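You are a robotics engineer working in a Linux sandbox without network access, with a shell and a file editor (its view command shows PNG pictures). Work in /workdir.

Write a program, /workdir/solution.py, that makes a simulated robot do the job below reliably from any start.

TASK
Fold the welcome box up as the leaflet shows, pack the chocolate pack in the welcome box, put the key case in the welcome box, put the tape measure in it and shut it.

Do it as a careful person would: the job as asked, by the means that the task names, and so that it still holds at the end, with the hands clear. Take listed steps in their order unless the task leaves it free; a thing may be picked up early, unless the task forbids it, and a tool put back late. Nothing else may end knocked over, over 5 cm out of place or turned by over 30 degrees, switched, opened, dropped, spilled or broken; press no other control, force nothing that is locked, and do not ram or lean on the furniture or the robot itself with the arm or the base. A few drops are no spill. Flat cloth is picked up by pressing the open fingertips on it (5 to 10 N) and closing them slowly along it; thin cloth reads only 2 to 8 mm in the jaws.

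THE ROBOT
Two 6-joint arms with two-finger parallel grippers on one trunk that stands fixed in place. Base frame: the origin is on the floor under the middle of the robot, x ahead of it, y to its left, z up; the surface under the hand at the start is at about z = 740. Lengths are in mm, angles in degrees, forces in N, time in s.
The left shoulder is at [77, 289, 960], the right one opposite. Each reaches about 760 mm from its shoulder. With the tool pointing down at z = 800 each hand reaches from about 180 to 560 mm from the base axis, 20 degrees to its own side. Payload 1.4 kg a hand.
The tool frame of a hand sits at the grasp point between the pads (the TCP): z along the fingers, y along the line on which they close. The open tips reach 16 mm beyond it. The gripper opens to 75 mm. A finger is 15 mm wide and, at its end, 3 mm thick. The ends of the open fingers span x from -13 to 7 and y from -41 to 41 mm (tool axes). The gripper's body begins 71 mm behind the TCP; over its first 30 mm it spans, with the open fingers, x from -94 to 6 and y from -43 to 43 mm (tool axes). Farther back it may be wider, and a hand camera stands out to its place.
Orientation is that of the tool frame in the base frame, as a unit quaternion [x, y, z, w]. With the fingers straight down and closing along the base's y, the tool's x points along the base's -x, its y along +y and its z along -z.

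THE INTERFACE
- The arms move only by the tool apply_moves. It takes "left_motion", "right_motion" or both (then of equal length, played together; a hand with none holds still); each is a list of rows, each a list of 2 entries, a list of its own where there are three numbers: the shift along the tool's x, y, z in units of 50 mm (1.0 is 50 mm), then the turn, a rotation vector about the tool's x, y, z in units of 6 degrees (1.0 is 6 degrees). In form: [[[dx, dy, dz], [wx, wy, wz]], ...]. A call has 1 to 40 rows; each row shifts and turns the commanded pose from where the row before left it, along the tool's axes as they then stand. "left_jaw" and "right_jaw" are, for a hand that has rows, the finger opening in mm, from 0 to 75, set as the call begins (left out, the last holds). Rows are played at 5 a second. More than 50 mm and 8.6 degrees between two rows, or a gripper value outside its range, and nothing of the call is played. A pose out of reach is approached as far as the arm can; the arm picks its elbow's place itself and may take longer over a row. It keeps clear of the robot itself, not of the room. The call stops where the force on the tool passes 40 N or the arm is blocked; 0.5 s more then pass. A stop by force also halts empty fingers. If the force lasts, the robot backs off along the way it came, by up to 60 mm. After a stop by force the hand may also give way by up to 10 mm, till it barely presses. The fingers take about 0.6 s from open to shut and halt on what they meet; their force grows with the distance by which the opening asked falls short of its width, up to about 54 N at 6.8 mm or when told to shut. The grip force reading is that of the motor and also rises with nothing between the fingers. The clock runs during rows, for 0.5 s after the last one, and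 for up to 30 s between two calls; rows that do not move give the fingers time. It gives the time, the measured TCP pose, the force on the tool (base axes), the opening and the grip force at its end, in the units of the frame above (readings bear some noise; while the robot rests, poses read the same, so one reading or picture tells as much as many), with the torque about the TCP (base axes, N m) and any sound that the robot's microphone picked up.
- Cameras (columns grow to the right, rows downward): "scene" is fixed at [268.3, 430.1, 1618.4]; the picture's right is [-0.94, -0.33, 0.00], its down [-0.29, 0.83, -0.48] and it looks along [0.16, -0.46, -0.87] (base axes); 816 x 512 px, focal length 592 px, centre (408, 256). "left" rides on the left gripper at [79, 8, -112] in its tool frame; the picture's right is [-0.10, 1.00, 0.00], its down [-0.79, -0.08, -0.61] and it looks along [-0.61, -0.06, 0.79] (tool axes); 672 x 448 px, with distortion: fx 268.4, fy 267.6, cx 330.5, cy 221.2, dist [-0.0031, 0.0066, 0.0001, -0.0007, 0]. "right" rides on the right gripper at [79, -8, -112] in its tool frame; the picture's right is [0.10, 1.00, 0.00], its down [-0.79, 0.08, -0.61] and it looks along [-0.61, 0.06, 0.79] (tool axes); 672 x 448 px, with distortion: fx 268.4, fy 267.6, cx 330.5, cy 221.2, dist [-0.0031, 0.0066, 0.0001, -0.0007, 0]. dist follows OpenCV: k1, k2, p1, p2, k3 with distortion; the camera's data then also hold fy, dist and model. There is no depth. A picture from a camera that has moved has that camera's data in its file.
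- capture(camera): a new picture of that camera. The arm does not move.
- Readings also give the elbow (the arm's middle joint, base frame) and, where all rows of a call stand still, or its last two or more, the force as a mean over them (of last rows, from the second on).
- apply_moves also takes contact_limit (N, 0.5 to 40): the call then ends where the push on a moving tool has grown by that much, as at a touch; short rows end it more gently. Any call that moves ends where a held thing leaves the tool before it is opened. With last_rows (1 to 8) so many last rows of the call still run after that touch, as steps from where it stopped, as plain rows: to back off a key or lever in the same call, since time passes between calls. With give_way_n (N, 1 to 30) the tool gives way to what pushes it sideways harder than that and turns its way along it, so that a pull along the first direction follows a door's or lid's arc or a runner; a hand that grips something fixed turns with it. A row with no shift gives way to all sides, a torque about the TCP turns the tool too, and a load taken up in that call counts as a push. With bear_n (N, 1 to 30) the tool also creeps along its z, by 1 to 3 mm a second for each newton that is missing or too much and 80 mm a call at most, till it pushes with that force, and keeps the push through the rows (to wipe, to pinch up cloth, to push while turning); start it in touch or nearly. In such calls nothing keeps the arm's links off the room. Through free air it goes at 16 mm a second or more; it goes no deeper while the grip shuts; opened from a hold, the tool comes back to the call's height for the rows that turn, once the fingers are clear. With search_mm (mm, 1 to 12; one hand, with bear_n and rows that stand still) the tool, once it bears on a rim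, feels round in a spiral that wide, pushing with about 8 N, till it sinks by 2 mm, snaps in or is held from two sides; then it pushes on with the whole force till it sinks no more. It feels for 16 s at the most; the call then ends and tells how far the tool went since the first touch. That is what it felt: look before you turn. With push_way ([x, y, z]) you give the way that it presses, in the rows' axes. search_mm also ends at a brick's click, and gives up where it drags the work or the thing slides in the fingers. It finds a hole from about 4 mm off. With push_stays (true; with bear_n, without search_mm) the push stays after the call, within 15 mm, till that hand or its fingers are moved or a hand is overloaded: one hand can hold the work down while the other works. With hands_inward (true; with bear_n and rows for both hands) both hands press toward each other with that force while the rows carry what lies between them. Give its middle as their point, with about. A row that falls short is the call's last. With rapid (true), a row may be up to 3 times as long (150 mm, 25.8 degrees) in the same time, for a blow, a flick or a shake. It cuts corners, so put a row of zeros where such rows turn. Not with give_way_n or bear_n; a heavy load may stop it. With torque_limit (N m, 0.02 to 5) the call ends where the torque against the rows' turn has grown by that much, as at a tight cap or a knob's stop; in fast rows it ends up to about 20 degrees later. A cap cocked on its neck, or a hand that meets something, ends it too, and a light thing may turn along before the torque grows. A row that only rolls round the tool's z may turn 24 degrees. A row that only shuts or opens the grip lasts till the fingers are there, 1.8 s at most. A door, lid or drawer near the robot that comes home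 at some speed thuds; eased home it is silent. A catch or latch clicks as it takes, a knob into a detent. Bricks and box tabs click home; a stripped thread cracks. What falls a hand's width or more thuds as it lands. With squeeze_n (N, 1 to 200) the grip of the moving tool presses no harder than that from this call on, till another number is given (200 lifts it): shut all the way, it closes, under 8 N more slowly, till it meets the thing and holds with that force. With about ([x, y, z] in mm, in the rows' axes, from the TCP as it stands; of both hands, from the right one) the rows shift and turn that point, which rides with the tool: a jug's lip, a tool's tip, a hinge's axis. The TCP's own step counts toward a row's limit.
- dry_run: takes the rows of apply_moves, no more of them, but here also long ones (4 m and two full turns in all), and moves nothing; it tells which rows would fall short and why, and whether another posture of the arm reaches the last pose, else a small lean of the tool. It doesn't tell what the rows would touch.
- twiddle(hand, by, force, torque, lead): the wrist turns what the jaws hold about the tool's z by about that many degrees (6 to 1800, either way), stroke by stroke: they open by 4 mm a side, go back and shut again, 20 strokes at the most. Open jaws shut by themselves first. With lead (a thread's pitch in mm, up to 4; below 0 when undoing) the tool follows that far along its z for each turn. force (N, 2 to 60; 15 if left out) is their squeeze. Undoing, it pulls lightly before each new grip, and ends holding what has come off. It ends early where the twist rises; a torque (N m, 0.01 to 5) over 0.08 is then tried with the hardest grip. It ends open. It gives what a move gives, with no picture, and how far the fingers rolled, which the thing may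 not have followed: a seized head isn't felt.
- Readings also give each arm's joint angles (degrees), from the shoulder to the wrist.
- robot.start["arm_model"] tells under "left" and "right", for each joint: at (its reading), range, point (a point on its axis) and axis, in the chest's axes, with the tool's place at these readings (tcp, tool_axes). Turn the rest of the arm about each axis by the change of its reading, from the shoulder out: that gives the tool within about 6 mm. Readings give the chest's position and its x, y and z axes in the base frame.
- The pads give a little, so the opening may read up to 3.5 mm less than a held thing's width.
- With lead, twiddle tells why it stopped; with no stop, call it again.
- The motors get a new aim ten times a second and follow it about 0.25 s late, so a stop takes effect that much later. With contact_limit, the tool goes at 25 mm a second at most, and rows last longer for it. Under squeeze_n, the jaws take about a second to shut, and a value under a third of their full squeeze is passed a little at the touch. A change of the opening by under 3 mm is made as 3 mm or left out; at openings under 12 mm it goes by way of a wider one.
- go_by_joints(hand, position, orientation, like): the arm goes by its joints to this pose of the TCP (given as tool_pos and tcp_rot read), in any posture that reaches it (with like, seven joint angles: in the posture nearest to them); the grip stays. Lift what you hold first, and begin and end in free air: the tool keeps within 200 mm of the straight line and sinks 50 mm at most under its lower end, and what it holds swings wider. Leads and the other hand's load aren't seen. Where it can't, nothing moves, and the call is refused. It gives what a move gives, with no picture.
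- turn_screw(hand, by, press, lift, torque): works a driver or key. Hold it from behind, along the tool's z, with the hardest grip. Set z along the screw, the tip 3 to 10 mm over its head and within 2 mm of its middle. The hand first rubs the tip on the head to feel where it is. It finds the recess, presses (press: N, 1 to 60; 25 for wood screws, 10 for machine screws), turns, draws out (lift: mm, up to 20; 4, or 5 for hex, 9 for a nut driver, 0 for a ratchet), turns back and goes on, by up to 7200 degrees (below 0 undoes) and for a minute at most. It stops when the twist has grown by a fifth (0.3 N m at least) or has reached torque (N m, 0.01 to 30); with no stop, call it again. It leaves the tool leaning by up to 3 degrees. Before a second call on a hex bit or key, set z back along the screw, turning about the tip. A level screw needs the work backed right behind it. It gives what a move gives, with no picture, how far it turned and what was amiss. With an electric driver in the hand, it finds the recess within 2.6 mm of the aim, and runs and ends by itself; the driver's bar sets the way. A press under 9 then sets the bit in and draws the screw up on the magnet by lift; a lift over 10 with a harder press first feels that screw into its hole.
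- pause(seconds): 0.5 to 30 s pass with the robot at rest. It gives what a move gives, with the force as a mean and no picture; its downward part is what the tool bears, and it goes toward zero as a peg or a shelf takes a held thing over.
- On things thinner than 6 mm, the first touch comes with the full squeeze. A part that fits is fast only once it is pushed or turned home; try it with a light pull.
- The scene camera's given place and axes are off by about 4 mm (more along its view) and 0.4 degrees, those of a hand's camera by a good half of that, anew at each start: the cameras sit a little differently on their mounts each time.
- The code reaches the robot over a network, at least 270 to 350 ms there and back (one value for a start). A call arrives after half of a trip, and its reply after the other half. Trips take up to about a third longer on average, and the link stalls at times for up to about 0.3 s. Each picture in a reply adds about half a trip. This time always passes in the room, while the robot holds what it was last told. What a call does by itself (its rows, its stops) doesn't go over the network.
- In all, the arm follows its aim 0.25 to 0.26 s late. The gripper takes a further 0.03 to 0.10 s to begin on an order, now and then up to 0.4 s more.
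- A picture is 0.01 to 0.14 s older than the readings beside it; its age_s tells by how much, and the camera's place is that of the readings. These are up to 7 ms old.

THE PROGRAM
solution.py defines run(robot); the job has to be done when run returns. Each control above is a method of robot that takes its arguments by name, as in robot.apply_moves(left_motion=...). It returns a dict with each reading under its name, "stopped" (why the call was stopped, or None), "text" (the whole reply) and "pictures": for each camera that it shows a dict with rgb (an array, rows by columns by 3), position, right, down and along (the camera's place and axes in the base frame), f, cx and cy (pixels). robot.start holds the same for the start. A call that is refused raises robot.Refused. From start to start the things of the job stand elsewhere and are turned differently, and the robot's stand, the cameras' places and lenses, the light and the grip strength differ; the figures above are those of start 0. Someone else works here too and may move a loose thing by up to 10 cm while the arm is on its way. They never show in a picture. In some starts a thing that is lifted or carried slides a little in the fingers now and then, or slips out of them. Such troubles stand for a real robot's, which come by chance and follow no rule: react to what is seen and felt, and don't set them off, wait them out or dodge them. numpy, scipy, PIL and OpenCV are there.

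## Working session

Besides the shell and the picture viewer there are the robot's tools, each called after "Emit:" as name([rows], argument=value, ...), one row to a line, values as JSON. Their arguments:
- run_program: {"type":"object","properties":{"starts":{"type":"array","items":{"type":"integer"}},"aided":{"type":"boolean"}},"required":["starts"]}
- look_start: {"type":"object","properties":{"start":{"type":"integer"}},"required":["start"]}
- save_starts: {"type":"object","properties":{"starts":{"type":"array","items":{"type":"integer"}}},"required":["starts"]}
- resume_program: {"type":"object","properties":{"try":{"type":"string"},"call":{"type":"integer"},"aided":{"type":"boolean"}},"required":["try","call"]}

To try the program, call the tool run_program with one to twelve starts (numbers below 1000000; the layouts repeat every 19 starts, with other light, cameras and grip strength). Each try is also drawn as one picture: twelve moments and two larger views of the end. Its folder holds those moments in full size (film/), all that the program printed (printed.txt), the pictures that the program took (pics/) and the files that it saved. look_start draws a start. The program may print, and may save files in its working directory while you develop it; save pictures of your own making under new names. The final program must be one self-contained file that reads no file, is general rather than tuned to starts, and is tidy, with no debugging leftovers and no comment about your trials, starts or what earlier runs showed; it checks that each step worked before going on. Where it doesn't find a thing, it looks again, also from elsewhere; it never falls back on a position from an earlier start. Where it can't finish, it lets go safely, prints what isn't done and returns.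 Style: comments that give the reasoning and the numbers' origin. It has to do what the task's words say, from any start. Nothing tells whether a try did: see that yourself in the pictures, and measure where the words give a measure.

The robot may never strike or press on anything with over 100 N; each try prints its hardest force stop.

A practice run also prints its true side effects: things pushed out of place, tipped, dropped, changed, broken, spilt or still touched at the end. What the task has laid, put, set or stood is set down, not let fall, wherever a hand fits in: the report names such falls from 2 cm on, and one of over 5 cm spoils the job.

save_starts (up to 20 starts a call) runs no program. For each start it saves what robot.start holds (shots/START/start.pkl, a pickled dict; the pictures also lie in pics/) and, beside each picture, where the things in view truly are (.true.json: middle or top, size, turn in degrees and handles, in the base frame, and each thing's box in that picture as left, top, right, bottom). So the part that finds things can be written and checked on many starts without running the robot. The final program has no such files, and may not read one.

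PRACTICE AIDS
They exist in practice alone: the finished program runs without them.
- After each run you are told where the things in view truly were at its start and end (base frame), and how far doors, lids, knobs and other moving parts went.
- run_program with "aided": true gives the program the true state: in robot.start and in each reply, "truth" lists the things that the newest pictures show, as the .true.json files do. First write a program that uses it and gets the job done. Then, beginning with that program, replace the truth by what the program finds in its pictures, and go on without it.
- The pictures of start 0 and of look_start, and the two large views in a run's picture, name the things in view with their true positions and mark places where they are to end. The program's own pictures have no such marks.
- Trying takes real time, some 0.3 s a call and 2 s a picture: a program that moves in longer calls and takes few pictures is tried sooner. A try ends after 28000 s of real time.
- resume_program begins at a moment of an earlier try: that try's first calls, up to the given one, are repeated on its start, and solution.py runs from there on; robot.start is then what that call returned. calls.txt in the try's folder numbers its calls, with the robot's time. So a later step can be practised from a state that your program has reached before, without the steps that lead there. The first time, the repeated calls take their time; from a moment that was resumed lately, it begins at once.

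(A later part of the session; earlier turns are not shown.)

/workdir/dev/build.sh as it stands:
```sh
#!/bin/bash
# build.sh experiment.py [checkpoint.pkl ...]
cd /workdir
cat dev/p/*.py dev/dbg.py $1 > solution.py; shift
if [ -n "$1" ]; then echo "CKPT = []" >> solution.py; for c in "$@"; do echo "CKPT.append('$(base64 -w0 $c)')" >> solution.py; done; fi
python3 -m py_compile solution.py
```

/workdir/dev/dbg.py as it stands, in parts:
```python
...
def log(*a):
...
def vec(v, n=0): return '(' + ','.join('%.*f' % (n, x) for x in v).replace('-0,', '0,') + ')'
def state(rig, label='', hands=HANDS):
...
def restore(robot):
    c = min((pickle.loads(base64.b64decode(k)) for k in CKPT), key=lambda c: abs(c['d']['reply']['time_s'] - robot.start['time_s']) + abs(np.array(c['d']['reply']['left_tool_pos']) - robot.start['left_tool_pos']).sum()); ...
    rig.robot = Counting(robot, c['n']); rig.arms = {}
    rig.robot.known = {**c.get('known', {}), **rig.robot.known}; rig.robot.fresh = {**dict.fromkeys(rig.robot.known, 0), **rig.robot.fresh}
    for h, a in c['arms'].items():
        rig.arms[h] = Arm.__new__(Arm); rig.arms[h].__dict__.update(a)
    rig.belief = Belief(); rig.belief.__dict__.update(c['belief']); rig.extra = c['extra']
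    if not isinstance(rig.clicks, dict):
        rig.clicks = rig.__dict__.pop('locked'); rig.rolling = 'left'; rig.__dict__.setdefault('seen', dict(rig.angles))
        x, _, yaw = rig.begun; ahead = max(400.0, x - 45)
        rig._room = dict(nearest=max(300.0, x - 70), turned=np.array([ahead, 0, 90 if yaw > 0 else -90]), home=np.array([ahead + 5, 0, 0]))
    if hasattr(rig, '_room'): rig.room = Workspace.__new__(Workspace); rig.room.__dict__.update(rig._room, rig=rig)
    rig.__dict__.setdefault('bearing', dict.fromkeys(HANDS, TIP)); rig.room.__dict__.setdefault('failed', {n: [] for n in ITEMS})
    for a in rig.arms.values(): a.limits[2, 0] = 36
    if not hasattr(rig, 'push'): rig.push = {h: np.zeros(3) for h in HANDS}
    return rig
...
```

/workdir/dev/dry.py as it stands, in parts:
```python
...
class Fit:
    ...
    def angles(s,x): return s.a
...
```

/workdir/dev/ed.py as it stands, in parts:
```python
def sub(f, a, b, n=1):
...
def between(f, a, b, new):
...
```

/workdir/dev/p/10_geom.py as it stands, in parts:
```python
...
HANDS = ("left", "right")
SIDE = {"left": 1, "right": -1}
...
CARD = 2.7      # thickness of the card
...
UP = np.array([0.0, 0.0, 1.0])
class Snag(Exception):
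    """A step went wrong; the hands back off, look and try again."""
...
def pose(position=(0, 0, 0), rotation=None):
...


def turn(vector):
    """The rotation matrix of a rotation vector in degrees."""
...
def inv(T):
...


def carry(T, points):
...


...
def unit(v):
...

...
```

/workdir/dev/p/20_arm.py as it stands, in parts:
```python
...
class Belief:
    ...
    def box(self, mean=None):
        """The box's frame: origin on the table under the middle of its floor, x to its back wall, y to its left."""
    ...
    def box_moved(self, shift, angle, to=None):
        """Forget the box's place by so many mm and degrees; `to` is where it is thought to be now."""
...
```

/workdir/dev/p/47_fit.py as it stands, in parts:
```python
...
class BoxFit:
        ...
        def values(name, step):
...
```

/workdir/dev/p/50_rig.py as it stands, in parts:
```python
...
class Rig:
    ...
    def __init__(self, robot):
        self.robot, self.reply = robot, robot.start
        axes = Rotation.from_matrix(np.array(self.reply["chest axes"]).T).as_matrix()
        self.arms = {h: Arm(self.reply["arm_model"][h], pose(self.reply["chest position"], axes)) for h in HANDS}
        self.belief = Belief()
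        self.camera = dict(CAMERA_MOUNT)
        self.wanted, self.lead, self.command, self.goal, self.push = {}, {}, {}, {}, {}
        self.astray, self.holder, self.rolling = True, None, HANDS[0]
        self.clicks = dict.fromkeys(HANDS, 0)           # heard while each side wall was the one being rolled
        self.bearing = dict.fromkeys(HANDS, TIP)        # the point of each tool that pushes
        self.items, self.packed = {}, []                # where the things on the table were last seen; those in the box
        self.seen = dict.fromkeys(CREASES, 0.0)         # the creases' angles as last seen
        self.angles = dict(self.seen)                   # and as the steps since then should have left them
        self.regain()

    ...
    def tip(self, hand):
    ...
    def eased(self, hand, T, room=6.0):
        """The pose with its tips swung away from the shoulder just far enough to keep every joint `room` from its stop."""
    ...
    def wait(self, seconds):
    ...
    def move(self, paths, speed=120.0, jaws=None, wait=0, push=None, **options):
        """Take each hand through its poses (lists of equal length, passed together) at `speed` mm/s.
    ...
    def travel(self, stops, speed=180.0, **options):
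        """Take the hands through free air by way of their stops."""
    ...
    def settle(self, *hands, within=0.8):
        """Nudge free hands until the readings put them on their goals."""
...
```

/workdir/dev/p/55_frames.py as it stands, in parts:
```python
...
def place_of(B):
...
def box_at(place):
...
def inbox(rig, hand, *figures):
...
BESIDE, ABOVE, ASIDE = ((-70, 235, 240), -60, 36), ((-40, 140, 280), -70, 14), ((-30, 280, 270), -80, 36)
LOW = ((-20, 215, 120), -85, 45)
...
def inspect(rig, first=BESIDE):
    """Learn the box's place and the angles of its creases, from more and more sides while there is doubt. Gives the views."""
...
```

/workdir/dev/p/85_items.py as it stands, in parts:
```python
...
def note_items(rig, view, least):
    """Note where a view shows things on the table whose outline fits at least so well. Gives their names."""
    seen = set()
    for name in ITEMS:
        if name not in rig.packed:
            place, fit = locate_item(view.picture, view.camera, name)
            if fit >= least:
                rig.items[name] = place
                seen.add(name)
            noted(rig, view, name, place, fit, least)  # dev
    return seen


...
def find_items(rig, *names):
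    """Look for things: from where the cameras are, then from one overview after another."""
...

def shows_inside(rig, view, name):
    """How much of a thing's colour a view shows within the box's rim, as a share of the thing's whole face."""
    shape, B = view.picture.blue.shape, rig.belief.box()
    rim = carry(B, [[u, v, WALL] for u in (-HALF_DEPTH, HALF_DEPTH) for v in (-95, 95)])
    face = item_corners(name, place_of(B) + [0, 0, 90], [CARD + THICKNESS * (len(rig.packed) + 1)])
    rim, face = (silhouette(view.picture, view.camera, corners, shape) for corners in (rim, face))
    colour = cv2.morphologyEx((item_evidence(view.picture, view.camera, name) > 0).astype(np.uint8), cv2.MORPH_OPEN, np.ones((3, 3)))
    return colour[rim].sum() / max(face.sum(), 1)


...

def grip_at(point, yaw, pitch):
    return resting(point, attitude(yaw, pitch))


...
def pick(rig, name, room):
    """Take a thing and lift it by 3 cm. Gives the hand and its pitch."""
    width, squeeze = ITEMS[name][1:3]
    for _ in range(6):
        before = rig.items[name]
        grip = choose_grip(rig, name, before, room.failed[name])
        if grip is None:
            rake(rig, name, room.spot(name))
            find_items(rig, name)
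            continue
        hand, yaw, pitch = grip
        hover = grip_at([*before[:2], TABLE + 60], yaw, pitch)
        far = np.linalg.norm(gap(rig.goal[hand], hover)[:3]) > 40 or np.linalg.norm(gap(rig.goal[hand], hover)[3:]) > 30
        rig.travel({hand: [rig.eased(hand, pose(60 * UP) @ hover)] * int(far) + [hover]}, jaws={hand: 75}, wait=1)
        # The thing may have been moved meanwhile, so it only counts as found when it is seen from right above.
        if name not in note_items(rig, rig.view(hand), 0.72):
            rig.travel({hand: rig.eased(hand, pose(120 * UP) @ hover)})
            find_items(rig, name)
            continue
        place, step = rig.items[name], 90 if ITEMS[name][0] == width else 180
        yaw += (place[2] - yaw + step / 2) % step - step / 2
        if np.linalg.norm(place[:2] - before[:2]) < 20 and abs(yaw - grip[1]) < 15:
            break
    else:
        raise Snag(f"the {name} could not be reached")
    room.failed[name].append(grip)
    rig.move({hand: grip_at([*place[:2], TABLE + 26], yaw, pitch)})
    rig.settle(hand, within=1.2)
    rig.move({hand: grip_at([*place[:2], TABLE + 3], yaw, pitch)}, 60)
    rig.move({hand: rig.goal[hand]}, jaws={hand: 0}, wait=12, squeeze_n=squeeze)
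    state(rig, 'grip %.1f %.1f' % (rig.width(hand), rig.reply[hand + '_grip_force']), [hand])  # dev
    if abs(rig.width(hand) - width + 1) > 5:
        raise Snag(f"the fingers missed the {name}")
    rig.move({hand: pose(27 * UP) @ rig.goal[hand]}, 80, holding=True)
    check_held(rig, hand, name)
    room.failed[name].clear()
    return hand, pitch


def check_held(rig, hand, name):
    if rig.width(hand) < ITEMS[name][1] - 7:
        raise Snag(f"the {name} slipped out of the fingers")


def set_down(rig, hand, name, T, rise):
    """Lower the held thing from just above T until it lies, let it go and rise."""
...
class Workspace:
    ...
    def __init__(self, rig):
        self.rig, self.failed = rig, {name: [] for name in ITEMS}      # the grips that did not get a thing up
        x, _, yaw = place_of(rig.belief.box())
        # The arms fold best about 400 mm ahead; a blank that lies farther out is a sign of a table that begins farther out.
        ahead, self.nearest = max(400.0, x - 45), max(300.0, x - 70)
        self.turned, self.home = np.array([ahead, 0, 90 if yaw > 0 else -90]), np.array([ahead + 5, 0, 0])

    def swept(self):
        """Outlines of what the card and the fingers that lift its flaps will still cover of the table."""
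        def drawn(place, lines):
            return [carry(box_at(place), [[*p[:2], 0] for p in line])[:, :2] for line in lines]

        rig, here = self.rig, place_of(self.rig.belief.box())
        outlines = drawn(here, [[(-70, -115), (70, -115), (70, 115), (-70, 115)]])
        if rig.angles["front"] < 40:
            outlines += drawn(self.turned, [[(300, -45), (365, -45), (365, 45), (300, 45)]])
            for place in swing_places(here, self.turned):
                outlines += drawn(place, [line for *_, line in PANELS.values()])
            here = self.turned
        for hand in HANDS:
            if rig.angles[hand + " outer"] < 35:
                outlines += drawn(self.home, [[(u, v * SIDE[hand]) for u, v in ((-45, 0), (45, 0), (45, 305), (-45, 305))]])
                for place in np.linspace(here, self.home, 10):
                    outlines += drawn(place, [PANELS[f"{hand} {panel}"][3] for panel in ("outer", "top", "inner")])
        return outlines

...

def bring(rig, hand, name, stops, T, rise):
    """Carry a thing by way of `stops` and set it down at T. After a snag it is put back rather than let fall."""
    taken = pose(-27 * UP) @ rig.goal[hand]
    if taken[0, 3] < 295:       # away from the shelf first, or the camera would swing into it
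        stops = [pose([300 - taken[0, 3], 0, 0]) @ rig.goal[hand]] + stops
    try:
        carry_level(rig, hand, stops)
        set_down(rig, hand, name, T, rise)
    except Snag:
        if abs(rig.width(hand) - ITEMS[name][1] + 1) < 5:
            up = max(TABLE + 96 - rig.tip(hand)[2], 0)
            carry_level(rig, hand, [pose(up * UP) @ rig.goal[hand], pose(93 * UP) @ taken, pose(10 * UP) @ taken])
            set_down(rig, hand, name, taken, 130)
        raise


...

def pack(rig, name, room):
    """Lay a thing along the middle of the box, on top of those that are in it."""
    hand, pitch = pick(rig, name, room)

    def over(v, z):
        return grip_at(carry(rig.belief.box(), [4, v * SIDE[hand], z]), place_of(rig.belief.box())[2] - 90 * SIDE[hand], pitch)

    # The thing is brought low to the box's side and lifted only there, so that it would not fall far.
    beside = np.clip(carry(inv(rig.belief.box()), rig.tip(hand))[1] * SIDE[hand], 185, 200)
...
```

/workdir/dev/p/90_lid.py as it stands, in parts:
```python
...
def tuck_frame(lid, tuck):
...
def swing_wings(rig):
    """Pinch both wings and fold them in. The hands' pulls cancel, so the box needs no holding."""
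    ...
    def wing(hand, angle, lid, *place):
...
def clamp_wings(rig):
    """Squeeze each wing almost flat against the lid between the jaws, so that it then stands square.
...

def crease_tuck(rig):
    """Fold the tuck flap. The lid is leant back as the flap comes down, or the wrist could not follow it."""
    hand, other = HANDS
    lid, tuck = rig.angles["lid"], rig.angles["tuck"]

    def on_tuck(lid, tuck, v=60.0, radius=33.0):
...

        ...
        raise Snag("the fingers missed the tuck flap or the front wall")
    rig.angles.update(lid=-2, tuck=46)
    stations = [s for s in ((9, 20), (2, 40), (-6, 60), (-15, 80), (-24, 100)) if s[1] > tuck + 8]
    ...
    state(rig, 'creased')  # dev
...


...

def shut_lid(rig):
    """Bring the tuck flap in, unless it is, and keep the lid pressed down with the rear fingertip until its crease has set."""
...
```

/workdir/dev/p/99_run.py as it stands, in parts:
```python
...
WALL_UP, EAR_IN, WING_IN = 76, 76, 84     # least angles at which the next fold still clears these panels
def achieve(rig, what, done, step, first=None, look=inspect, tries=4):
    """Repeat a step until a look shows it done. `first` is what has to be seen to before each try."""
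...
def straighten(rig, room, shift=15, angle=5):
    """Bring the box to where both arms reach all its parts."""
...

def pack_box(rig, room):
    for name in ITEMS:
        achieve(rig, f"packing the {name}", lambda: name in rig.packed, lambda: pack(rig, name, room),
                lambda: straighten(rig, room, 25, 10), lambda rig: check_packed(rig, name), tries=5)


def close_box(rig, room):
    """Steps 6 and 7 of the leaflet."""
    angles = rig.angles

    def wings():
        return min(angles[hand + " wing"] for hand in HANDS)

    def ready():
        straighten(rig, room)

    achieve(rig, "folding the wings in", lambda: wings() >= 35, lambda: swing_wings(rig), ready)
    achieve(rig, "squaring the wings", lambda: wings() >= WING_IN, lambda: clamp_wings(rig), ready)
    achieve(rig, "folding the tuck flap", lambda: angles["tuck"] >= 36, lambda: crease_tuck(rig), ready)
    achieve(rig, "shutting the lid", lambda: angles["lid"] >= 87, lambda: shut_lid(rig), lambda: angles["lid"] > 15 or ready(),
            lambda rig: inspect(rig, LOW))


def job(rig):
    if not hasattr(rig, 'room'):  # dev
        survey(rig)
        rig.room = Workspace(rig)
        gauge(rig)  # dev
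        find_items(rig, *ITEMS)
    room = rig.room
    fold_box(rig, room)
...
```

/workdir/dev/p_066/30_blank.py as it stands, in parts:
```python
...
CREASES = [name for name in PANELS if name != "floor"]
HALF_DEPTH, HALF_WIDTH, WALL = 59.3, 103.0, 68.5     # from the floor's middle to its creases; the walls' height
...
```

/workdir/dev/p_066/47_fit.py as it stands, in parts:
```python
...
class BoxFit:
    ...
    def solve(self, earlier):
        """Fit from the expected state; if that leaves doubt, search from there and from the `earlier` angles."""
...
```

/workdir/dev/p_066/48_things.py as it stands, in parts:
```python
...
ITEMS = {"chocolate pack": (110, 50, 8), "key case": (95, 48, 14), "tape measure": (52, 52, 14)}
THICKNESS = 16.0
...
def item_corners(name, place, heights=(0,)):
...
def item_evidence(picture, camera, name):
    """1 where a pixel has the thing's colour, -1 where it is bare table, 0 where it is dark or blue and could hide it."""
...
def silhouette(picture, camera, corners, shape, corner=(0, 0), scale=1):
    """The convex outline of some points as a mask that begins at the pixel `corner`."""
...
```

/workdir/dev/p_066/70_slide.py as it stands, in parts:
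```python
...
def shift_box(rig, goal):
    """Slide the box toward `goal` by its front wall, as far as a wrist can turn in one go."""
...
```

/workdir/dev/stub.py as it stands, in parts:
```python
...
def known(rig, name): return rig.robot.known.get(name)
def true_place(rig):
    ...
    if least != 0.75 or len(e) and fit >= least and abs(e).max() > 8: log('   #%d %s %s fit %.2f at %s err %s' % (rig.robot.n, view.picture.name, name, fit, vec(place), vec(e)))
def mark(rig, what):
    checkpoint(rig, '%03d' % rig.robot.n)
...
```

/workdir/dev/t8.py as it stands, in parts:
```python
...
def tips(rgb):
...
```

```bash
cd /workdir; cat dev/p/47_fit.py
```

```text
# ---------------------------------------------------------------- fitting the half folded box to pictures

def _panel_map():
    """The flat blank drawn at 1 mm a cell, each panel with its number."""
    labels = np.full((640, 640), -1, np.int8)
    for number, (*_, line) in enumerate(PANELS.values()):
        cv2.fillPoly(labels, [np.round(np.array([p[1::-1] for p in line]) + 320).astype(np.int32)], number)
    return labels


PANEL_MAP = _panel_map()
PANEL_CORNERS = [np.array([[*p[:2], CARD / 2] for p in line]) for *_, line in PANELS.values()]
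RIM, RIM_OUTWARD, RIM_NAME = edge_points(PANELS, 7, True)
RIM[:, 2] = CARD / 2


def _beyond(point, panel):
    """The panel on the other side of an edge point; at a cut edge, its own."""
    for name, (parent, hinge, axis, _) in PANELS.items():
        if parent and panel in (name, parent) and abs((point[:2] - hinge) @ axis[::-1]) < 0.1:
            return parent if panel == name else name
    return panel


RIM_PANEL = np.array([list(PANELS).index(name) for name in RIM_NAME])
RIM_BEYOND = np.array([list(PANELS).index(_beyond(*pair)) for pair in zip(RIM, RIM_NAME)])
RIM_CUT = RIM_PANEL == RIM_BEYOND
RIM_ON_FLAP = np.isin(RIM_NAME, ["tuck", "left wing", "right wing"])


def first_hit(frames, rays):
    """How far along each ray from the camera the nearest panel lies, in units of the ray; `frames` are the panels' poses."""
    eyes = -np.einsum("pij,pi->pj", frames[:, :3, :3], frames[:, :3, 3])[:, None]
    rays = rays @ frames[:, :3, :3]
    t = (CARD / 2 - eyes[..., 2]) / (rays[..., 2] + 1e-9)
    cells = np.clip(eyes[..., :2] + t[..., None] * rays[..., :2] + 320.5, 0, 639).astype(int)
    return np.where((PANEL_MAP[cells[..., 0], cells[..., 1]] == np.arange(len(frames))[:, None]) & (t > 0), t, np.inf).min(0)


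class View:
    """One picture of the box. Card is blue on both faces and tan where it is cut, so blueness drops across the
    box's outline and dips along every cut edge that faces the camera."""

    def __init__(self, picture, camera, mount=None):
        self.picture, self.camera = picture, camera
        hidden = np.zeros(picture.blue.shape, np.uint8)
        if mount is not None:
            # The camera's own open fingers and the plate that bears them.
            fingers = [[(x, side * y, z) for z, x0, y1 in ((16, -8, 41), (-11, -27, 46), (-47, -54, 61), (-66, -68, 63))
                        for x in (x0, 5.5) for y in (37, y1)] for side in (1, -1)]
            for part in fingers + [[(x, y, z) for x in (-96, 7) for y in (-66, 66) for z in (-101, -62)]]:
                cv2.fillConvexPoly(hidden, cv2.convexHull(picture.pixels(carry(inv(mount), part)).astype(np.int32)), 1)
        self.clear = 1.0 - cv2.dilate(hidden, np.ones((9, 9))).astype(np.float32)
        self.card = (np.clip((picture.blue - 0.14) / 0.06, -1, 1) * self.clear)[::2, ::2]

    def cover(self, frames):
        """Blue less other pixels under the box's outline."""
        shape = np.zeros(self.card.shape, np.uint8)
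        for frame, corners in zip(frames, PANEL_CORNERS):
            cv2.fillPoly(shape, [np.clip(4 * self.picture.pixels(carry(frame, corners)), -3e4, 3e4).astype(np.int32)], 1, shift=3)
        return 4 * self.card[shape > 0].sum()

    def edges(self, frames, reach, wanted):
        """The `wanted` edge points that should show: panel, place on it, pixel, direction across, evidence at each offset."""
        picture, F = self.picture, frames[RIM_PANEL]
        points, outward, normal = (np.einsum("nij,nj->ni", F[:, :3, :3], v) for v in (RIM, RIM_OUTWARD, np.tile(UP, (len(RIM), 1))))
        points += F[:, :3, 3]
        at, sight = picture.pixels(points), points / np.linalg.norm(points, axis=1, keepdims=True)
        tangent = picture.pixels(points + np.cross(normal, outward)) - at
        across = tangent[:, ::-1] * [1, -1] / (np.linalg.norm(tangent, axis=1, keepdims=True) + 1e-9)
        across *= np.sign(((picture.pixels(points + outward) - at) * across).sum(1))[:, None]
        shown = wanted & (picture.sample(self.clear, at[:, None])[:, 0] > 0.5) & (first_hit(frames, points - 2 * sight) > 1)
        outline = np.isinf(first_hit(frames, picture.rays(at + 3 * across)))
        facing = RIM_CUT & ((outward * sight).sum(1) < -0.3)
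        # Where a panel is seen edge on, its cut edge covers the outline.
        shown &= (abs((normal * sight).sum(1)) > 0.1) & (abs((frames[RIM_BEYOND, :3, 2] * sight).sum(1)) > 0.1)
        use = np.flatnonzero(shown & (outline | facing) & (np.linalg.norm(tangent, axis=1) * points[:, 2] > 0.3 * picture.focal[0]))
        # On the outline the blue ends at the edge of the face that is seen; a crease bulges by about a millimetre.
        local = RIM - outline[:, None] * (CARD / 2 * np.sign((normal * sight).sum(1))[:, None] * UP - ~RIM_CUT[:, None] * RIM_OUTWARD)
        at = picture.pixels(np.einsum("nij,nj->ni", F[use, :3, :3], local[use]) + F[use, :3, 3])
        lines = at[:, None] + np.arange(-reach - 2.5, reach + 2.6, 0.5)[:, None] * across[use, None]
        if not len(use):
            return use, local[use], at, at, np.zeros((0, 4 * reach + 1))
        blue, tint = (np.nan_to_num(picture.sample(layer, lines)) for layer in (picture.blue, picture.tint))
        step = np.minimum(blue[:, :-10] - np.maximum(blue[:, 10:], 0), 0.2) / 0.2 * (blue[:, 10:] < 0.16) \
            * np.clip((tint[:, 4:-6] - tint[:, 6:-4]) / (tint[:, :-10] - tint[:, 10:] + 6).clip(6) / 0.4, 0, 2)
        dip = (np.minimum(blue[:, :-10], blue[:, 10:]) - blue[:, 5:-5]) / 0.12
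        evidence = np.where(outline[use, None], step, dip) * (blue[:, :-10] > 0.14)
        return RIM_PANEL[use], local[use], at, across[use], np.maximum(evidence, 0)


# The angles that each kind of crease can have come to rest at.
CREASE_RANGE = {"front": (-6, 102), "back": (-6, 102), "lid": (-42, 96), "tuck": (-24, 102), "ear": (-36, 120),
                "outer": (0, 96), "inner": (-12, 108), "wing": (-18, 108)}


class BoxFit:
    """The box's place and crease angles that best explain some views.

    The state is x, y and yaw, the creases, and six small errors for each view's camera. `fixed` names creases that
    cannot move, `covered` panels that lie between others."""

    def __init__(self, views, place, angles, place_spread, fixed, covered):
        self.views, self.free = views, [name for name in CREASES if name not in fixed]
        self.bare = ~np.isin(RIM_NAME, covered)
        for hand in HANDS:
            for wall, u in (("front", -61), ("back", 61)):
                if angles[f"{hand} {wall} ear"] < 40:       # the slit between an ear and a side wall is too narrow to show
                    self.bare &= (abs(RIM[:, 0] - u) > 2) | (abs(RIM[:, 1] - 128 * SIDE[hand]) > 28)
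        self.expected = np.r_[place, [angles[name] for name in CREASES], np.zeros(6 * len(views))]
        self.spread = np.r_[place_spread, [0.3 if name in fixed else 8 for name in CREASES], np.tile([1.0] * 3 + [0.2] * 3, len(views))]
        self.state = self.expected.copy()

    def angles(self, state):
        return dict(zip(CREASES, state[3:]))

    def wanted(self, state):
        """The edge points to look for. A shut lid's flaps lie close behind the walls."""
        return self.bare & ~RIM_ON_FLAP if self.angles(state)["lid"] > 75 else self.bare

    def frames(self, state):
        poses = box_at(state[:3]) @ np.array(list(panel_poses(self.angles(state)).values()))
        return [inv(view.camera @ small(error)) @ poses for view, error in zip(self.views, state[3 + len(CREASES):].reshape(-1, 6))]

    def worth(self, state, reach):
        """A log likelihood of sorts; with no `reach` (pixels) from the outline's area alone."""
        total = -2 * np.log1p(((state - self.expected) / self.spread) ** 2 / 3).sum()
        for view, frames in zip(self.views, self.frames(state)):
            total += view.cover(frames) / 40
            if reach:
                evidence = view.edges(frames, reach, self.wanted(state))[4]
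                total += (np.minimum(evidence, 1) * (1 - 0.5 * np.linspace(-1, 1, evidence.shape[1]) ** 2)).max(1).sum() - 0.35 * len(evidence)
        return total

    def choose(self, states, reach):
        states = [self.state, *states]
        self.state = states[np.argmax([self.worth(state, reach) for state in states])]

    def climb(self):
        """Pattern search for the box's place on the outline's area."""
        steps = np.eye(3, len(self.state)) * [[1], [1], [0.5]]
        for size in (12, 6, 3):
            for _ in range(12):
                before = self.state
                self.choose([before + sign * size * step for step in steps for sign in (1, -1)], 0)
                if self.state is before:
                    break

    def cast_about(self):
        """Look for the box's place far from where it was expected."""
        grid = np.stack(np.meshgrid([-70, -35, 0, 35, 70], [-70, -35, 0, 35, 70], np.arange(-90, 91, 15)), -1).reshape(-1, 3)
        self.choose(self.state + grid @ np.eye(3, len(self.state)), 0)
        self.climb()

    def with_creases(self, angles):
        state = self.state.copy()
        for name, angle in angles.items():
            state[3 + CREASES.index(name)] = angle
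            if name.endswith("inner"):      # the narrow top between the two side walls cannot be told from the inner one
                state[2 + CREASES.index(name)] = angle
        return state

    def sweep(self, name):
        """Try a crease at every angle: first together with the one that it carries, by area; then alone, by its edges."""
        def values(name, step):
            low, high = CREASE_RANGE[name.split()[-1]]
            return np.arange(low, high + 1, step)

        child = {"back": "lid", "lid": "tuck"}.get(name, name.replace("outer", "inner"))
        if child != name and child in self.free:
            self.choose([self.with_creases({name: a, child: b}) for a in values(name, 8) for b in values(child, 12)], 0)
        self.choose([self.with_creases({name: a}) for a in values(name, 6)], 4)

    def refine(self, reaches):
        """Gauss-Newton on the edge points. Notes the share of them that fit, and whether any panel's mostly do not."""
        for reach in reaches:
            found = []
            for view, frames in zip(self.views, self.frames(self.state)):
                panels, local, at, across, evidence = view.edges(frames, reach, self.wanted(self.state))
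                offsets = np.linspace(-reach, reach, evidence.shape[1])
                near = (evidence * (1 - 0.5 * (offsets / reach) ** 2)).argmax(1)
                peak = evidence * (abs(offsets - offsets[near, None]) < 1.1)
                offset = (peak ** 2 @ offsets) / ((peak ** 2).sum(1) + 1e-9)
                found.append((panels, local, across, (at * across).sum(1) + offset, peak.max(1) > 0.4))
            good = np.concatenate([f[4] for f in found])

            def misses(state):
                return np.concatenate([
                    (view.picture.pixels(np.einsum("nij,nj->ni", F[panels, :3, :3], local) + F[panels, :3, 3]) * across).sum(1) - goal
                    for view, F, (panels, local, across, goal, _) in zip(self.views, self.frames(state), found)])[good]

            miss = misses(self.state)
            J = np.stack([misses(self.state + 0.01 * e) - miss for e in np.eye(len(self.state))], 1) / 0.01
            change = np.zeros(len(self.state))
            for _ in range(5):
                weight = 1 / (1 + ((miss + J @ change) / (reach / 4)) ** 2) / max(1, reach / 3) ** 2
                off = self.state + change - self.expected
                pull = 1 / (self.spread ** 2 + off ** 2 / 3)
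                self.cov = np.linalg.inv(J.T @ (weight[:, None] * J) + np.diag(pull))
                change -= self.cov @ (J.T @ (weight * (miss + J @ change)) + pull * off)
            self.state = self.state + change
        good[good] = abs(miss + J @ change) < 1.2
        panels = np.concatenate([f[0] for f in found])
        shown, fitting = (np.bincount(p, minlength=len(PANELS)) for p in (panels, panels[good]))
        self.share = good.sum() / max(len(good), 150)
        self.table = {n: (int(a), int(b)) for n, a, b in zip(PANELS, fitting, shown) if a < 0.75 * b}  # dev
        self.sound = self.share > 0.85 and (fitting >= 0.6 * shown - 2).all()

    def follow(self):
        """Fit from the expected state. Tells whether that explains the views and pins down every crease that shows."""
        self.climb()
        self.refine([10, 6, 4, 3, 3])
        spread = dict(zip(CREASES, np.sqrt(np.diag(self.cov))[3:]))
        return self.sound and all(spread[name] < 2.0 for name in ("front", "back", "lid"))

    def search(self, earlier):
        """While there is doubt, try all angles and places, from the expected state and from the `earlier` angles."""
        results = [self.state]
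        for angles, wide in ((self.angles(self.expected), False), (earlier, False), (self.angles(self.expected), True), (earlier, True)):
            if self.sound or wide and self.share > 0.7:
                break
            self.state = np.r_[self.expected[:3], [angles[name] for name in CREASES], self.expected[3 + len(CREASES):]]
            self.cast_about() if wide else self.climb()
            for _ in range(2):
                for name in self.free:
                    if not name.endswith("top"):
                        self.sweep(name)
                self.climb()
                self.refine([10, 6, 4, 3])
                results.append(self.state)
                if self.sound:
                    break
            self.choose(results, 3)
            self.refine([3])
```

```bash
cd /workdir; sed -n '360,376p' runs/080_start4/calls.txt | cut -c1-220; grep -n "#36[6-9]\|#37[0-9]" runs/080_start4/log.txt | cut -c1-200; ls runs/080_start4/film | head -20; cat dev/p/45_fingers.py | head -30
```

```text
360 789.5 s capture
361 791.0 s apply_moves
362 792.2 s apply_moves
363 793.2 s apply_moves
364 794.3 s apply_moves
365 795.6 s apply_moves
366 800.8 s apply_moves
367 802.1 s apply_moves
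368 809.5 s apply_moves
369 812.8 s apply_moves
370 813.8 s apply_moves
371 814.9 s apply_moves
372 816.4 s apply_moves
373 818.2 s apply_moves
374 820.2 s apply_moves
375 823.7 s apply_moves
376 824.0 s capture
144:#366 grip 49.8 9.1 R (3,-162,1) d(-3,0,-2) F(-0.1,-0.1,0.2) | F=89 B=89 lid=-20 Lt=88 Li=91 Rfe=90 Rbe=90 Ro=90 Rt=91 Ri=88 Rw=7 box 418,16,741 y4 t0
145:#372 down R (2,-1,2) d(-2,-1,-2) F(-0.2,-0.2,0.4) | F=90 lid=-17 tuck=2 Lfe=90 Lo=90 Lt=88 Li=91 Rfe=90 Rbe=90 Ro=90 Rt=91 Ri=88 Rw=8 box 275,301,798 y-32 t76
00_0s.png
01_32s.png
02_71s.png
03_94s.png
04_136s.png
05_197s.png
06_288s.png
07_415s.png
08_577s.png
09_676s.png
10_792s.png
11_853s.png


def fit_fingers(picture):
    """How far a hand's camera sits from its nominal mount, from the outline of its open fingers; None if unclear."""
    mount = CAMERA_MOUNT[picture.name]
    ends = np.array([np.array([a, b]) * [1, side, 1] for a, b in FINGER_OUTLINE for side in (1, -1)])
    shares = np.linspace(0.15, 0.85, 8)[:, None, None]
    points = (ends[:, 0] + shares * (ends[:, 1] - ends[:, 0])).reshape(-1, 3)
    ahead = (ends[:, 0] + (shares + 0.05) * (ends[:, 1] - ends[:, 0])).reshape(-1, 3)

    def pixels(shift, places=points):
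        return picture.pixels(carry(inv(pose(shift) @ mount), places))

    tangent = pixels(np.zeros(3), ahead) - pixels(np.zeros(3))
    across = tangent[:, ::-1] * [1, -1] / np.linalg.norm(tangent, axis=1, keepdims=True)
    offsets = np.arange(-32, 32.1, 0.25)
    colours = picture.sample(picture.rgb, pixels(np.zeros(3))[:, None] + offsets[None, :, None] * across[:, None])
    sharp = np.linalg.norm(np.gradient(colours, axis=1), axis=2)
    sharp /= sharp.max(1, keepdims=True) + 2
    # Search the mount's tolerance for the shift that lays the most outline on sharp edges: coarse, then fine.
    shift, rows = np.zeros(3), np.arange(len(points))
    for step in (1.0, 0.25, 0.06):
        grid = np.stack(np.meshgrid(*[np.arange(-7, 8) * step] * 3), -1).reshape(-1, 3)
        base = ((pixels(shift) - pixels(np.zeros(3))) * across).sum(1)
        J = np.stack([((pixels(shift + e) - pixels(shift)) * across).sum(1) for e in np.eye(3)])
        index = np.clip(np.round((base + grid @ J + 32) * 4).astype(int), 0, len(offsets) - 1)
        score = ndimage.gaussian_filter1d(sharp, 4 * step + 1, axis=1)[rows, index].mean(1)
        shift = shift + grid[score.argmax()]
    return shift if score.max() > 0.45 else None
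```

```bash
cd /workdir; sed -n 1,70p dev/p/40_vision.py; cat dev/ed.py
```

```text
# ---------------------------------------------------------------- pictures

# The hand cameras' nominal mounts in the tool frame (shift and rotation vector, from the pictures' data).
CAMERA_MOUNT = {"left": small([79.3, 7.9, -112.7, -28.43, -31.38, 91.74]),
                "right": small([79.6, -7.7, -111.9, -30.55, -27.76, 81.08])}
# Straight stretches of an open finger's outline as its own camera sees it (tool frame; mean fit over 38 pictures).
FINGER_OUTLINE = [((5.2, 40.5, 15.8), (5.2, 45.4, -10.6)), ((5.2, 45.2, -10.6), (5.2, 60.6, -47.2)),
                  ((-9.2, 37.5, 11.8), (-32.1, 37.5, -22.2)), ((5.2, 38.0, 15.1), (5.2, 40.0, 15.1))]


class Picture:
    """A picture with its lens. Points go in and out in the camera's frame (x right, y down, z along)."""

    def __init__(self, name, data):
        self.name = name
        self.rgb = cv2.GaussianBlur(np.asarray(data["rgb"], np.float32), (0, 0), 0.7)
        axes = Rotation.from_matrix(np.c_[data["right"], data["down"], data["along"]]).as_matrix()
        self.given = pose(data["position"], axes)
        self.focal = np.array([data["f"], data.get("fy", data["f"])])
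        self.centre = np.array([data["cx"], data["cy"]]) - 0.5     # to the middles of the pixels
        self.lens = data.get("dist", [0] * 5)
        self.bright = self.rgb.sum(2) + 30
        self.tint = self.rgb[..., 2] - self.rgb[..., 0]            # blue less red: high on the card, low on the table
        self.blue = self.tint / self.bright

    def _distort(self, xy):
        k1, k2, p1, p2, _ = self.lens
        x, y = xy[..., 0], xy[..., 1]
        r2 = np.minimum(x * x + y * y, 4)
        radial = 1 + k1 * r2 + k2 * r2 * r2
        return np.stack([x * radial + 2 * p1 * x * y + p2 * (r2 + 2 * x * x),
                         y * radial + p1 * (r2 + 2 * y * y) + 2 * p2 * x * y], -1)

    def pixels(self, points):
        return self.centre + self.focal * self._distort(points[..., :2] / np.maximum(points[..., 2:], 1e-3))

    def rays(self, pixels):
        seen = (np.asarray(pixels, float) - self.centre) / self.focal
        xy = seen
        for _ in range(4):
            xy = xy + seen - self._distort(xy)
        return np.concatenate([xy, np.ones_like(xy[..., :1])], -1)

    def sample(self, layer, pixels):
        pixels = np.clip(pixels, -9, 9999).astype(np.float32)
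        return cv2.remap(layer, pixels[..., 0], pixels[..., 1], cv2.INTER_LINEAR, borderValue=(np.nan,) * 3)

    def from_above(self, camera, layer, height, xs, ys):
        """A layer of the picture drawn on the level plane at `height`, one row for each x and one column for each y."""
        grid = np.stack(np.broadcast_arrays(xs[:, None], ys[None, :], height), -1)
        return self.sample(layer, self.pixels(carry(inv(camera), grid)))


def find_card_edges(picture, at, across, reach):
    """Along each line through `at`, the offset in pixels of the sharpest step from blue card to table, or NaN."""
    offsets = np.arange(-reach - 4, reach + 4.1, 0.5)
    lines = at[:, None] + offsets[None, :, None] * across[:, None]
    tint, blue, bright = (picture.sample(layer, lines) for layer in (picture.tint, picture.blue, picture.bright))
    fits = (blue[:, 2:-14] > 0.12) & (blue[:, 16:] < 0.03) & (bright[:, 16:] > 1.1 * bright[:, 2:-14])
    step = np.nan_to_num(np.where(fits, tint[:, 7:-9] - tint[:, 9:-7], 0))
    best, rows = step.argmax(1), np.arange(len(step))
    k = np.clip(best, 1, step.shape[1] - 2)
    before, peak, after = step[rows, k - 1], step[rows, k], step[rows, k + 1]
    fine = np.clip((before - after) / (2 * (before - 2 * peak + after) - 1e-9), -0.5, 0.5)
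    return np.where((peak > 5) & (best == k), offsets[8:-8][k] + 0.5 * fine, np.nan)


def fit_flat_edges(picture, predicted, prior, points, outward):
def sub(f, a, b, n=1):
    f = f if '/' in f else '/workdir/dev/p/' + f
    s=open(f).read(); assert s.count(a)>=1, (f,a); open(f,'w').write(s.replace(a,b) if n==0 else s.replace(a,b,n))
def between(f, a, b, new):
    f = f if '/' in f else '/workdir/dev/p/' + f
    s=open(f).read(); i=s.index(a); j=s.index(b,i) if b else len(s); open(f,'w').write(s[:i]+new+s[j:])
```

```bash
cd /workdir; cat > /tmp/e1.py <<'EOF'
import sys; sys.path.insert(0,'dev')
from ed import *
sub('50_rig.py', """        self.seen = dict.fromkeys(CREASES, 0.0) """, """        self.askew = {}                                 # where a thing lies that has fallen into the box
        self.seen = dict.fromkeys(CREASES, 0.0) """)
sub('85_items.py', "        if name not in rig.packed:\n            place, fit", "        if name not in (*rig.packed, *rig.askew):\n            place, fit")
between('85_items.py', 'def shows_inside', 'def grip_at', '''def stack_height(rig):
    return CARD + THICKNESS * len(rig.packed)


def glimpse(rig, views, name):
    """Where a thing shows in or against the box: its middle and its turn from the box's length, in the box's frame; or None."""
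    B, level = rig.belief.box(), stack_height(rig) + THICKNESS / 2
    near = carry(B, [[u, v, z] for u in (-65, 65) for v in (-160, 160) for z in (0, 90)])
    # The middle is where the views' lines of sight meet. What only one view shows lies low, behind a wall.
    across, sums, turns = 1e-3 * np.diag(UP), 1e-3 * THICKNESS * UP, {}
    for view in views:
        picture, camera = view.picture, inv(B) @ view.camera
        colour = (item_evidence(picture, view.camera, name) > 0) & silhouette(picture, view.camera, near, picture.blue.shape)
        colour = cv2.morphologyEx(colour.astype(np.uint8), cv2.MORPH_OPEN, np.ones((3, 3)))
        patches = cv2.findContours(colour, cv2.RETR_EXTERNAL, cv2.CHAIN_APPROX_NONE)[0]
        if not patches:
            continue
        eye, rays = camera[:3, 3], picture.rays(max(patches, key=cv2.contourArea)[:, 0]) @ camera[:3, :3].T
        middle, size, angle = cv2.minAreaRect((eye[:2] + rays[:, :2] * (level - eye[2]) / rays[:, 2:]).astype(np.float32))
        log('   patch', vec(middle), vec(size), round(angle))  # dev
        if np.prod(size) > 0.2 * np.prod(ITEMS[name][:2]):
            line = unit([*middle, level] - eye)
            aside = np.eye(3) - np.outer(line, line)
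            across, sums, turns[np.prod(size)] = across + aside, sums + aside @ eye, (angle + 45) % 90 - 45
    return (np.linalg.solve(across, sums), turns[max(turns)]) if turns else None


def check_packed(rig, name, room):
    """Look whether the thing lies flat in the box and clear of where the lid's flaps will go; if not, where it is."""
    rig.askew.clear()
    sight = glimpse(rig, inspect(rig, ABOVE)[:2], name)
    log('inside', name, sight, inside_truth(rig, name))  # dev
    if sight is None or abs(sight[0][0]) > HALF_DEPTH or abs(sight[0][1]) > 160:
        return find_items(rig, name)
    u, v, z = sight[0]
    if abs(v) > HALF_WIDTH:     # it leans on the wall or lies close to it
        rig.items[name] = np.r_[carry(rig.belief.box(), sight[0])[:2], place_of(rig.belief.box())[2] + 90 + sight[1]]
        return
    rig.items.pop(name, None)
    # The wings go down 87 mm from the middle. A thing that is still not well placed after two more tries is left as it is.
    if abs(v) + ITEMS[name][0] / 2 < 78 and u > -15 and z < stack_height(rig) + THICKNESS + 4 or len(room.failed[name]) > 1:
        rig.packed.append(name)
    else:
        rig.askew[name] = sight


''')
between('85_items.py', "    rig.move({hand: rig.goal[hand]}, jaws={hand: 0}, wait=12", "def check_held", '''    take_up(rig, hand, name, 27)
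    room.failed[name].clear()
    return hand, pitch


def take_up(rig, hand, name, rise):
    width, squeeze = ITEMS[name][1:3]
    rig.move({hand: rig.goal[hand]}, jaws={hand: 0}, wait=12, squeeze_n=squeeze)
    state(rig, 'grip %.1f %.1f' % (rig.width(hand), rig.reply[hand + '_grip_force']), [hand])  # dev
    if abs(rig.width(hand) - width + 1) > 5:
        raise Snag(f"the fingers missed the {name}")
    rig.move({hand: pose(rise * UP) @ rig.goal[hand]}, 80, holding=True)
    check_held(rig, hand, name)


''')
sub('85_items.py', "    width, squeeze = ITEMS[name][1:3]\n    for _ in range(6):", "    for _ in range(6):")
sub('85_items.py', "90 if ITEMS[name][0] == width else 180", "90 if ITEMS[name][0] == ITEMS[name][1] else 180")
sub('85_items.py', """        outlines = drawn(here, [[(-70, -115), (70, -115), (70, 115), (-70, 115)]])
""", """        outlines = [drawn(place, [[(-70, -115), (70, -115), (70, 115), (-70, 115)]])[0] for place in (here, self.home)]
""")
sub('85_items.py', """    if taken[0, 3] < 295:       # away from the shelf first, or the camera would swing into it
        stops = [pose([300 - taken[0, 3], 0, 0]) @ rig.goal[hand]] + stops
""", """    # Away from the shelf and the box first: in turning, the camera would meet the one and the gripper's body the other's wing.
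    x, y = rig.tip(hand)[:2] - [0, rig.belief.box()[1, 3]]
    away = np.array([max(300 - x, 0), SIDE[hand] * max(TURNING - abs(y), 0) * (rig.angles["back"] > 45), 0])
    if abs(away).max() > 5:
        stops = [rig.eased(hand, pose(away) @ rig.goal[hand], 2)] + stops
""")
sub('85_items.py', "def bring(rig", "TURNING = 270.0     # how far to the side of the box's middle a hand can turn all the way round\n\n\ndef bring(rig")
between('85_items.py', 'def pack(rig', None, '''def over_box(rig, hand, point, pitch, turned=0.0):
    return grip_at(carry(rig.belief.box(), point), place_of(rig.belief.box())[2] - 90 * SIDE[hand] + turned, pitch)


def pack(rig, name, room):
    """Lay a thing along the middle of the box, on top of those that are in it."""
    if name in rig.askew:
        room.failed[name].append((None, np.inf, None))
        return put_right(rig, name)
    hand, pitch = pick(rig, name, room)

    def over(v, z):
        return over_box(rig, hand, [4, v * SIDE[hand], z], pitch)

    # The thing is brought low to the box's side and lifted only there, so that it would not fall far.
    height = stack_height(rig) + 3
    stops = [over(TURNING, 32), over(200, 32), over(190, 96), over(0, 96), over(0, height + 14)]
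    bring(rig, hand, name, stops, over(0, height), 105 - height)


def put_right(rig, name):
    """Take a thing that has fallen into the box by its middle and lay it where it belongs. One that leans turns flat as it is set down."""
    (u, v, z), turned = rig.askew[name]
    hand, height = "left" if v > 0 else "right", stack_height(rig) + 3
    low = height if abs(z - 5 - height) < 9 else max(z - 10, CARD + 3)

    def above(z):
        return over_box(rig, hand, [u, np.clip(v, -75, 75), z], 10, turned)

    # Opened any wider, the fingers' roots would not fit between the front and back walls.
    rig.travel({hand: above(130)}, jaws={hand: ITEMS[name][1] + 15})
    rig.move({hand: above(low + 24)})
    rig.settle(hand, within=1.2)
    rig.move({hand: above(low)}, 60)
    rise = max(height - low, 0) + 10
    take_up(rig, hand, name, rise)
    rig.move({hand: over_box(rig, hand, [4, 0, low + rise], 10)}, 60)
    set_down(rig, hand, name, over_box(rig, hand, [4, 0, height], 10), 105 - height)
''')
sub('99_run.py', '''def pack_box(rig, room):
    for name in ITEMS:
        achieve(rig, f"packing the {name}", lambda: name in rig.packed, lambda: pack(rig, name, room),
                lambda: straighten(rig, room, 25, 10), lambda rig: check_packed(rig, name), tries=5)
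''', '''def make_room(rig, room, name):
    """Slide the box away from a thing that has fallen against it. Straightening the box then moves that thing aside."""
    if name in rig.items:
        u, v, _ = carry(inv(rig.belief.box()), item_corners(name, rig.items[name])).T
        if abs(v).min() < 125 and u.min() < 70 and u.max() > -70:
            shift_box(rig, place_of(rig.belief.box()) - [0, np.sign(v.mean()) * 85, 0])
            inspect(rig)
            find_items(rig, name)
    straighten(rig, room, 25, 10)


def pack_box(rig, room):
    for name in ITEMS:
        achieve(rig, f"packing the {name}", lambda: name in rig.packed, lambda: pack(rig, name, room),
                lambda: make_room(rig, room, name), lambda rig: check_packed(rig, name, room), tries=6)
''')
# lid
sub('90_lid.py', "rig.angles.update(lid=-2, tuck=46)", "rig.angles.update(lid=0, tuck=TUCK_REST)")
sub('90_lid.py', "def crease_tuck(rig):", "TUCK_REST = 55.0    # a crease springs back to 0.6 of the angle that it was held at, here 94 degrees\n\n\ndef crease_tuck(rig):")
sub('90_lid.py', """    lid, tuck = rig.angles["lid"], rig.angles["tuck"]
    tucks, tilts""", """    lid, tuck = rig.angles["lid"], max(rig.angles["tuck"], TUCK_REST)
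    tucks, tilts""")
sub('dev/stub.py', "def mark(rig", '''def inside_truth(rig, name):
    t = known(rig, name)
    return '' if not t else 'true %s yaw %d tilt %s' % (vec(carry(inv(box_at(true_place(rig))), t['centre'])), t['yaw'] - true_place(rig)[2], t.get('tilt'))
def mark(rig''')
sub('dev/dbg.py', "    for a in rig.arms.values(): a.limits", "    rig.__dict__.setdefault('askew', {})\n    for a in rig.arms.values(): a.limits")
EOF
python3 /tmp/e1.py; dev/build.sh dev/stub.py runs/080_start7/ck_478.pkl; ls runs/080_start7/ck*
```

```text
runs/080_start7/ck_040.pkl
runs/080_start7/ck_064.pkl
runs/080_start7/ck_081.pkl
runs/080_start7/ck_098.pkl
runs/080_start7/ck_109.pkl
runs/080_start7/ck_154.pkl
runs/080_start7/ck_176.pkl
runs/080_start7/ck_185.pkl
runs/080_start7/ck_194.pkl
runs/080_start7/ck_213.pkl
runs/080_start7/ck_236.pkl
runs/080_start7/ck_248.pkl
runs/080_start7/ck_303.pkl
runs/080_start7/ck_315.pkl
runs/080_start7/ck_380.pkl
runs/080_start7/ck_399.pkl
runs/080_start7/ck_417.pkl
runs/080_start7/ck_436.pkl
runs/080_start7/ck_453.pkl
runs/080_start7/ck_467.pkl
runs/080_start7/ck_478.pkl
runs/080_start7/ck_500.pkl
runs/080_start7/ck_522.pkl
runs/080_start7/ck_544.pkl
```

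```bash
cd /workdir; cat > /tmp/e2.py <<'EOF'
import sys; sys.path.insert(0,'dev')
from ed import *
sub('85_items.py', "room.failed[name].append((None, np.inf, None))", "room.put_right[name] += 1")
sub('85_items.py', "len(room.failed[name]) > 1", "room.put_right[name] > 1")
sub('85_items.py', """      # the grips that did not get a thing up
""", """      # the grips that did not get a thing up
        self.put_right = dict.fromkeys(ITEMS, 0)                        # how often each has been taken again in the box
""")
sub('dev/dbg.py', "rig.__dict__.setdefault('askew', {})", "rig.__dict__.setdefault('askew', {}); rig.room.__dict__.setdefault('put_right', dict.fromkeys(ITEMS, 0))")
sub('90_lid.py', "def shut_lid(rig):", '''def lift_lid(rig):
    """Swing a half shut lid back up from under its tuck flap, and keep it there until its crease has set anew."""
    hand, lid, tuck = "left", rig.angles["lid"], rig.angles["tuck"]

    def under(angle, off=9.0, drawn=0.0):
        # The flap gives way by a quarter of the lid's turn. The sloping fingers bear on its side edge, 25 mm from their tips.
        u, _, z = carry(tuck_frame(angle, tuck - (lid - angle) / 4), [-off, 0, 38])
        return inbox(rig, hand, (u, 66, z - 13), -90, 58) @ pose([0, 0, -drawn])

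    rig.travel({hand: under(lid, 22, 70)}, jaws={hand: 0})
    rig.move({hand: under(lid, 22)}, 80)
    state(rig, 'under', [hand])  # dev
    rig.angles.update(lid=3, tuck=tuck - 4)
    # Slowly, so that the crease yields on the way and the push stays too light to slide the box.
    for angles in np.linspace(lid, -18, 9).reshape(3, 3):
        rig.move({hand: [under(a) for a in angles]}, 25)
        state(rig, 'lifted', [hand])  # dev
    rig.wait(8)
    rig.move({hand: [under(a) for a in (0, 15)] + [under(15, 9, 70)]}, 100)
    rig.belief.box_moved(10, 4)


def shut_lid(rig):''')
between('99_run.py', 'def close_box', 'def job', '''def close_box(rig, room):
    """Steps 6 and 7 of the leaflet."""
    angles = rig.angles

    def wings():
        return min(angles[hand + " wing"] for hand in HANDS)

    def ready():
        straighten(rig, room)

    def fold_flaps():
        if angles["lid"] > 65:      # only the tuck flap, when it is inside, keeps the lid so far down
            return
        achieve(rig, "lifting the lid again", lambda: angles["lid"] < 14, lambda: lift_lid(rig))
        achieve(rig, "folding the wings in", lambda: wings() >= 35, lambda: swing_wings(rig), ready)
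        achieve(rig, "squaring the wings", lambda: wings() >= WING_IN, lambda: clamp_wings(rig), ready)
        achieve(rig, "folding the tuck flap", lambda: angles["tuck"] >= TUCK_REST - 8, lambda: crease_tuck(rig), ready)
        ready()

    # The pictures read a shut lid up to 4 degrees too low.
    achieve(rig, "shutting the lid", lambda: angles["lid"] >= 85.5, lambda: shut_lid(rig), fold_flaps, lambda rig: inspect(rig, LOW))


''')
EOF
python3 /tmp/e2.py; dev/build.sh dev/stub.py runs/080_start7/ck_478.pkl runs/080_start7/ck_500.pkl
```

```text
(no output)
```

Emit:
resume_program(try="080_start7", call=500, aided=true)

```text
start 7: the program ran to its end; ended at 1233 s after 56 calls; force stops 1, the hardest at 40 N; side effects: none; picture: runs/081_start7/film.png
truly, at the start (base frame, mm): welcome box middle [355.0, -33.0, 741.0], turned -95.0 degrees; chocolate pack middle [352.0, -375.0, 748.0], turned -70.0 degrees; welcome box inside top [359.0, -33.0, 743.0], turned -95.0 degrees; key case middle [415.0, 371.0, 748.0], turned -99.0 degrees; tape measure middle [477.0, 241.0, 748.0], turned -164.0 degrees; welcome box right outer wall middle [342.0, -170.0, 741.0], turned to -0.0 degrees (shut 90.0, open 0.0); welcome box right front ear middle [251.0, -150.0, 741.0], turned to -0.0 degrees (shut 90.0, open 0.0); welcome box right wall top middle [338.0, -208.0, 741.0], turned to 0.0 degrees (shut 90.0, open 0.0); welcome box right inner wall middle [335.0, -245.0, 741.0], turned to 0.0 degrees (shut 90.0, open 0.0); welcome box front wall middle [262.0, -24.0, 741.0], turned to 0.0 degrees (shut 90.0, open 0.0); welcome box right back ear middle [435.0, -167.0, 741.0], turned to 0.0 degrees (shut 90.0, open 0.0); welcome box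 left front ear middle [275.0, 101.0, 741.0], turned to -0.0 degrees (shut 90.0, open 0.0); welcome box back wall middle [448.0, -42.0, 741.0], turned to -0.0 degrees (shut 90.0, open 0.0); welcome box left inner wall middle [374.0, 179.0, 741.0], turned to 0.0 degrees (shut 90.0, open 0.0); welcome box left wall top middle [371.0, 142.0, 741.0], turned to 0.0 degrees (shut 90.0, open 0.0); welcome box left outer wall middle [367.0, 104.0, 741.0], turned to -0.0 degrees (shut 90.0, open 0.0)
truly, at the end (base frame, mm): welcome box middle [486.0, -92.0, 741.0], turned -97.0 degrees; chocolate pack middle [487.0, -79.0, 751.0], turned 83.0 degrees; welcome box inside top [490.0, -92.0, 743.0], turned -97.0 degrees; key case middle [485.0, -89.0, 767.0], turned 83.0 degrees; tape measure middle [485.0, -89.0, 783.0], turned -11.0 degrees; welcome box right lid wing middle [482.0, -182.0, 844.0], turned to 94.4 degrees (shut 90.0, open 0.0); welcome box left lid wing middle [503.0, -3.0, 844.0], turned to 94.5 degrees (shut 90.0, open 0.0); welcome box right wall top middle [474.0, -191.0, 811.0], turned to 90.3 degrees (shut 90.0, open 0.0); welcome box left wall top middle [498.0, 8.0, 811.0], turned to 90.4 degrees (shut 90.0, open 0.0); welcome box tuck flap middle [451.0, -88.0, 910.0], turned to 47.6 degrees (shut 90.0, open 0.0); welcome box right outer wall middle [474.0, -195.0, 776.0], turned to 89.6 degrees (shut 90.0, open 0.0); welcome box left outer wall middle [498.0, 11.0, 776.0], turned to 89.6 degrees (shut 90.0, open 0.0); welcome box right inner wall middle [475.0, -188.0, 777.0], turned to 89.1 degrees (shut 90.0, open 0.0); welcome box left inner wall middle [498.0, 4.0, 776.0], turned to 89.0 degrees (shut 90.0, open 0.0); welcome box lid middle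 [513.0, -95.0, 858.0], turned to 34.7 degrees (shut 90.0, open 0.0); welcome box front wall middle [427.0, -85.0, 776.0], turned to 89.9 degrees (shut 90.0, open 0.0)
truly, parts that move: welcome box right outer wall turns from 90 (shut) to 0 (open) degrees: -0 at the start, -0 to 90.4 on the way, 89.6 at the end; welcome box right front ear turns from 90 (shut) to 0 (open) degrees: -0 at the start, -20.9 to 151.8 on the way, 89.5 at the end; welcome box right wall top turns from 90 (shut) to 0 (open) degrees: 0 at the start, -0.2 to 99.6 on the way, 90.3 at the end; welcome box right inner wall turns from 90 (shut) to 0 (open) degrees: 0 at the start, -8.3 to 99.5 on the way, 89.1 at the end; welcome box front wall turns from 90 (shut) to 0 (open) degrees: 0 at the start, 0 to 144 on the way, 89.9 at the end; welcome box right back ear turns from 90 (shut) to 0 (open) degrees: 0 at the start, -14.9 to 138.4 on the way, 89.5 at the end; welcome box left front ear turns from 90 (shut) to 0 (open) degrees: -0 at the start, -20.9 to 150 on the way, 89.5 at the end; welcome box back wall turns from 90 (shut) to 0 (open) degrees: -0 at the start, -0 to 142.1 on the way, 89.4 at the end
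lifting the lid again: the left hand cannot reach [507.  25. 940.] (joints [ 18.  60.  33.  78.  33. -77.]); looking again
lifting the lid again: the left hand cannot reach [513.   3. 942.] (joints [ 21.  58.  36.  69.  34. -68.]); looking again
gave up lifting the lid again
```

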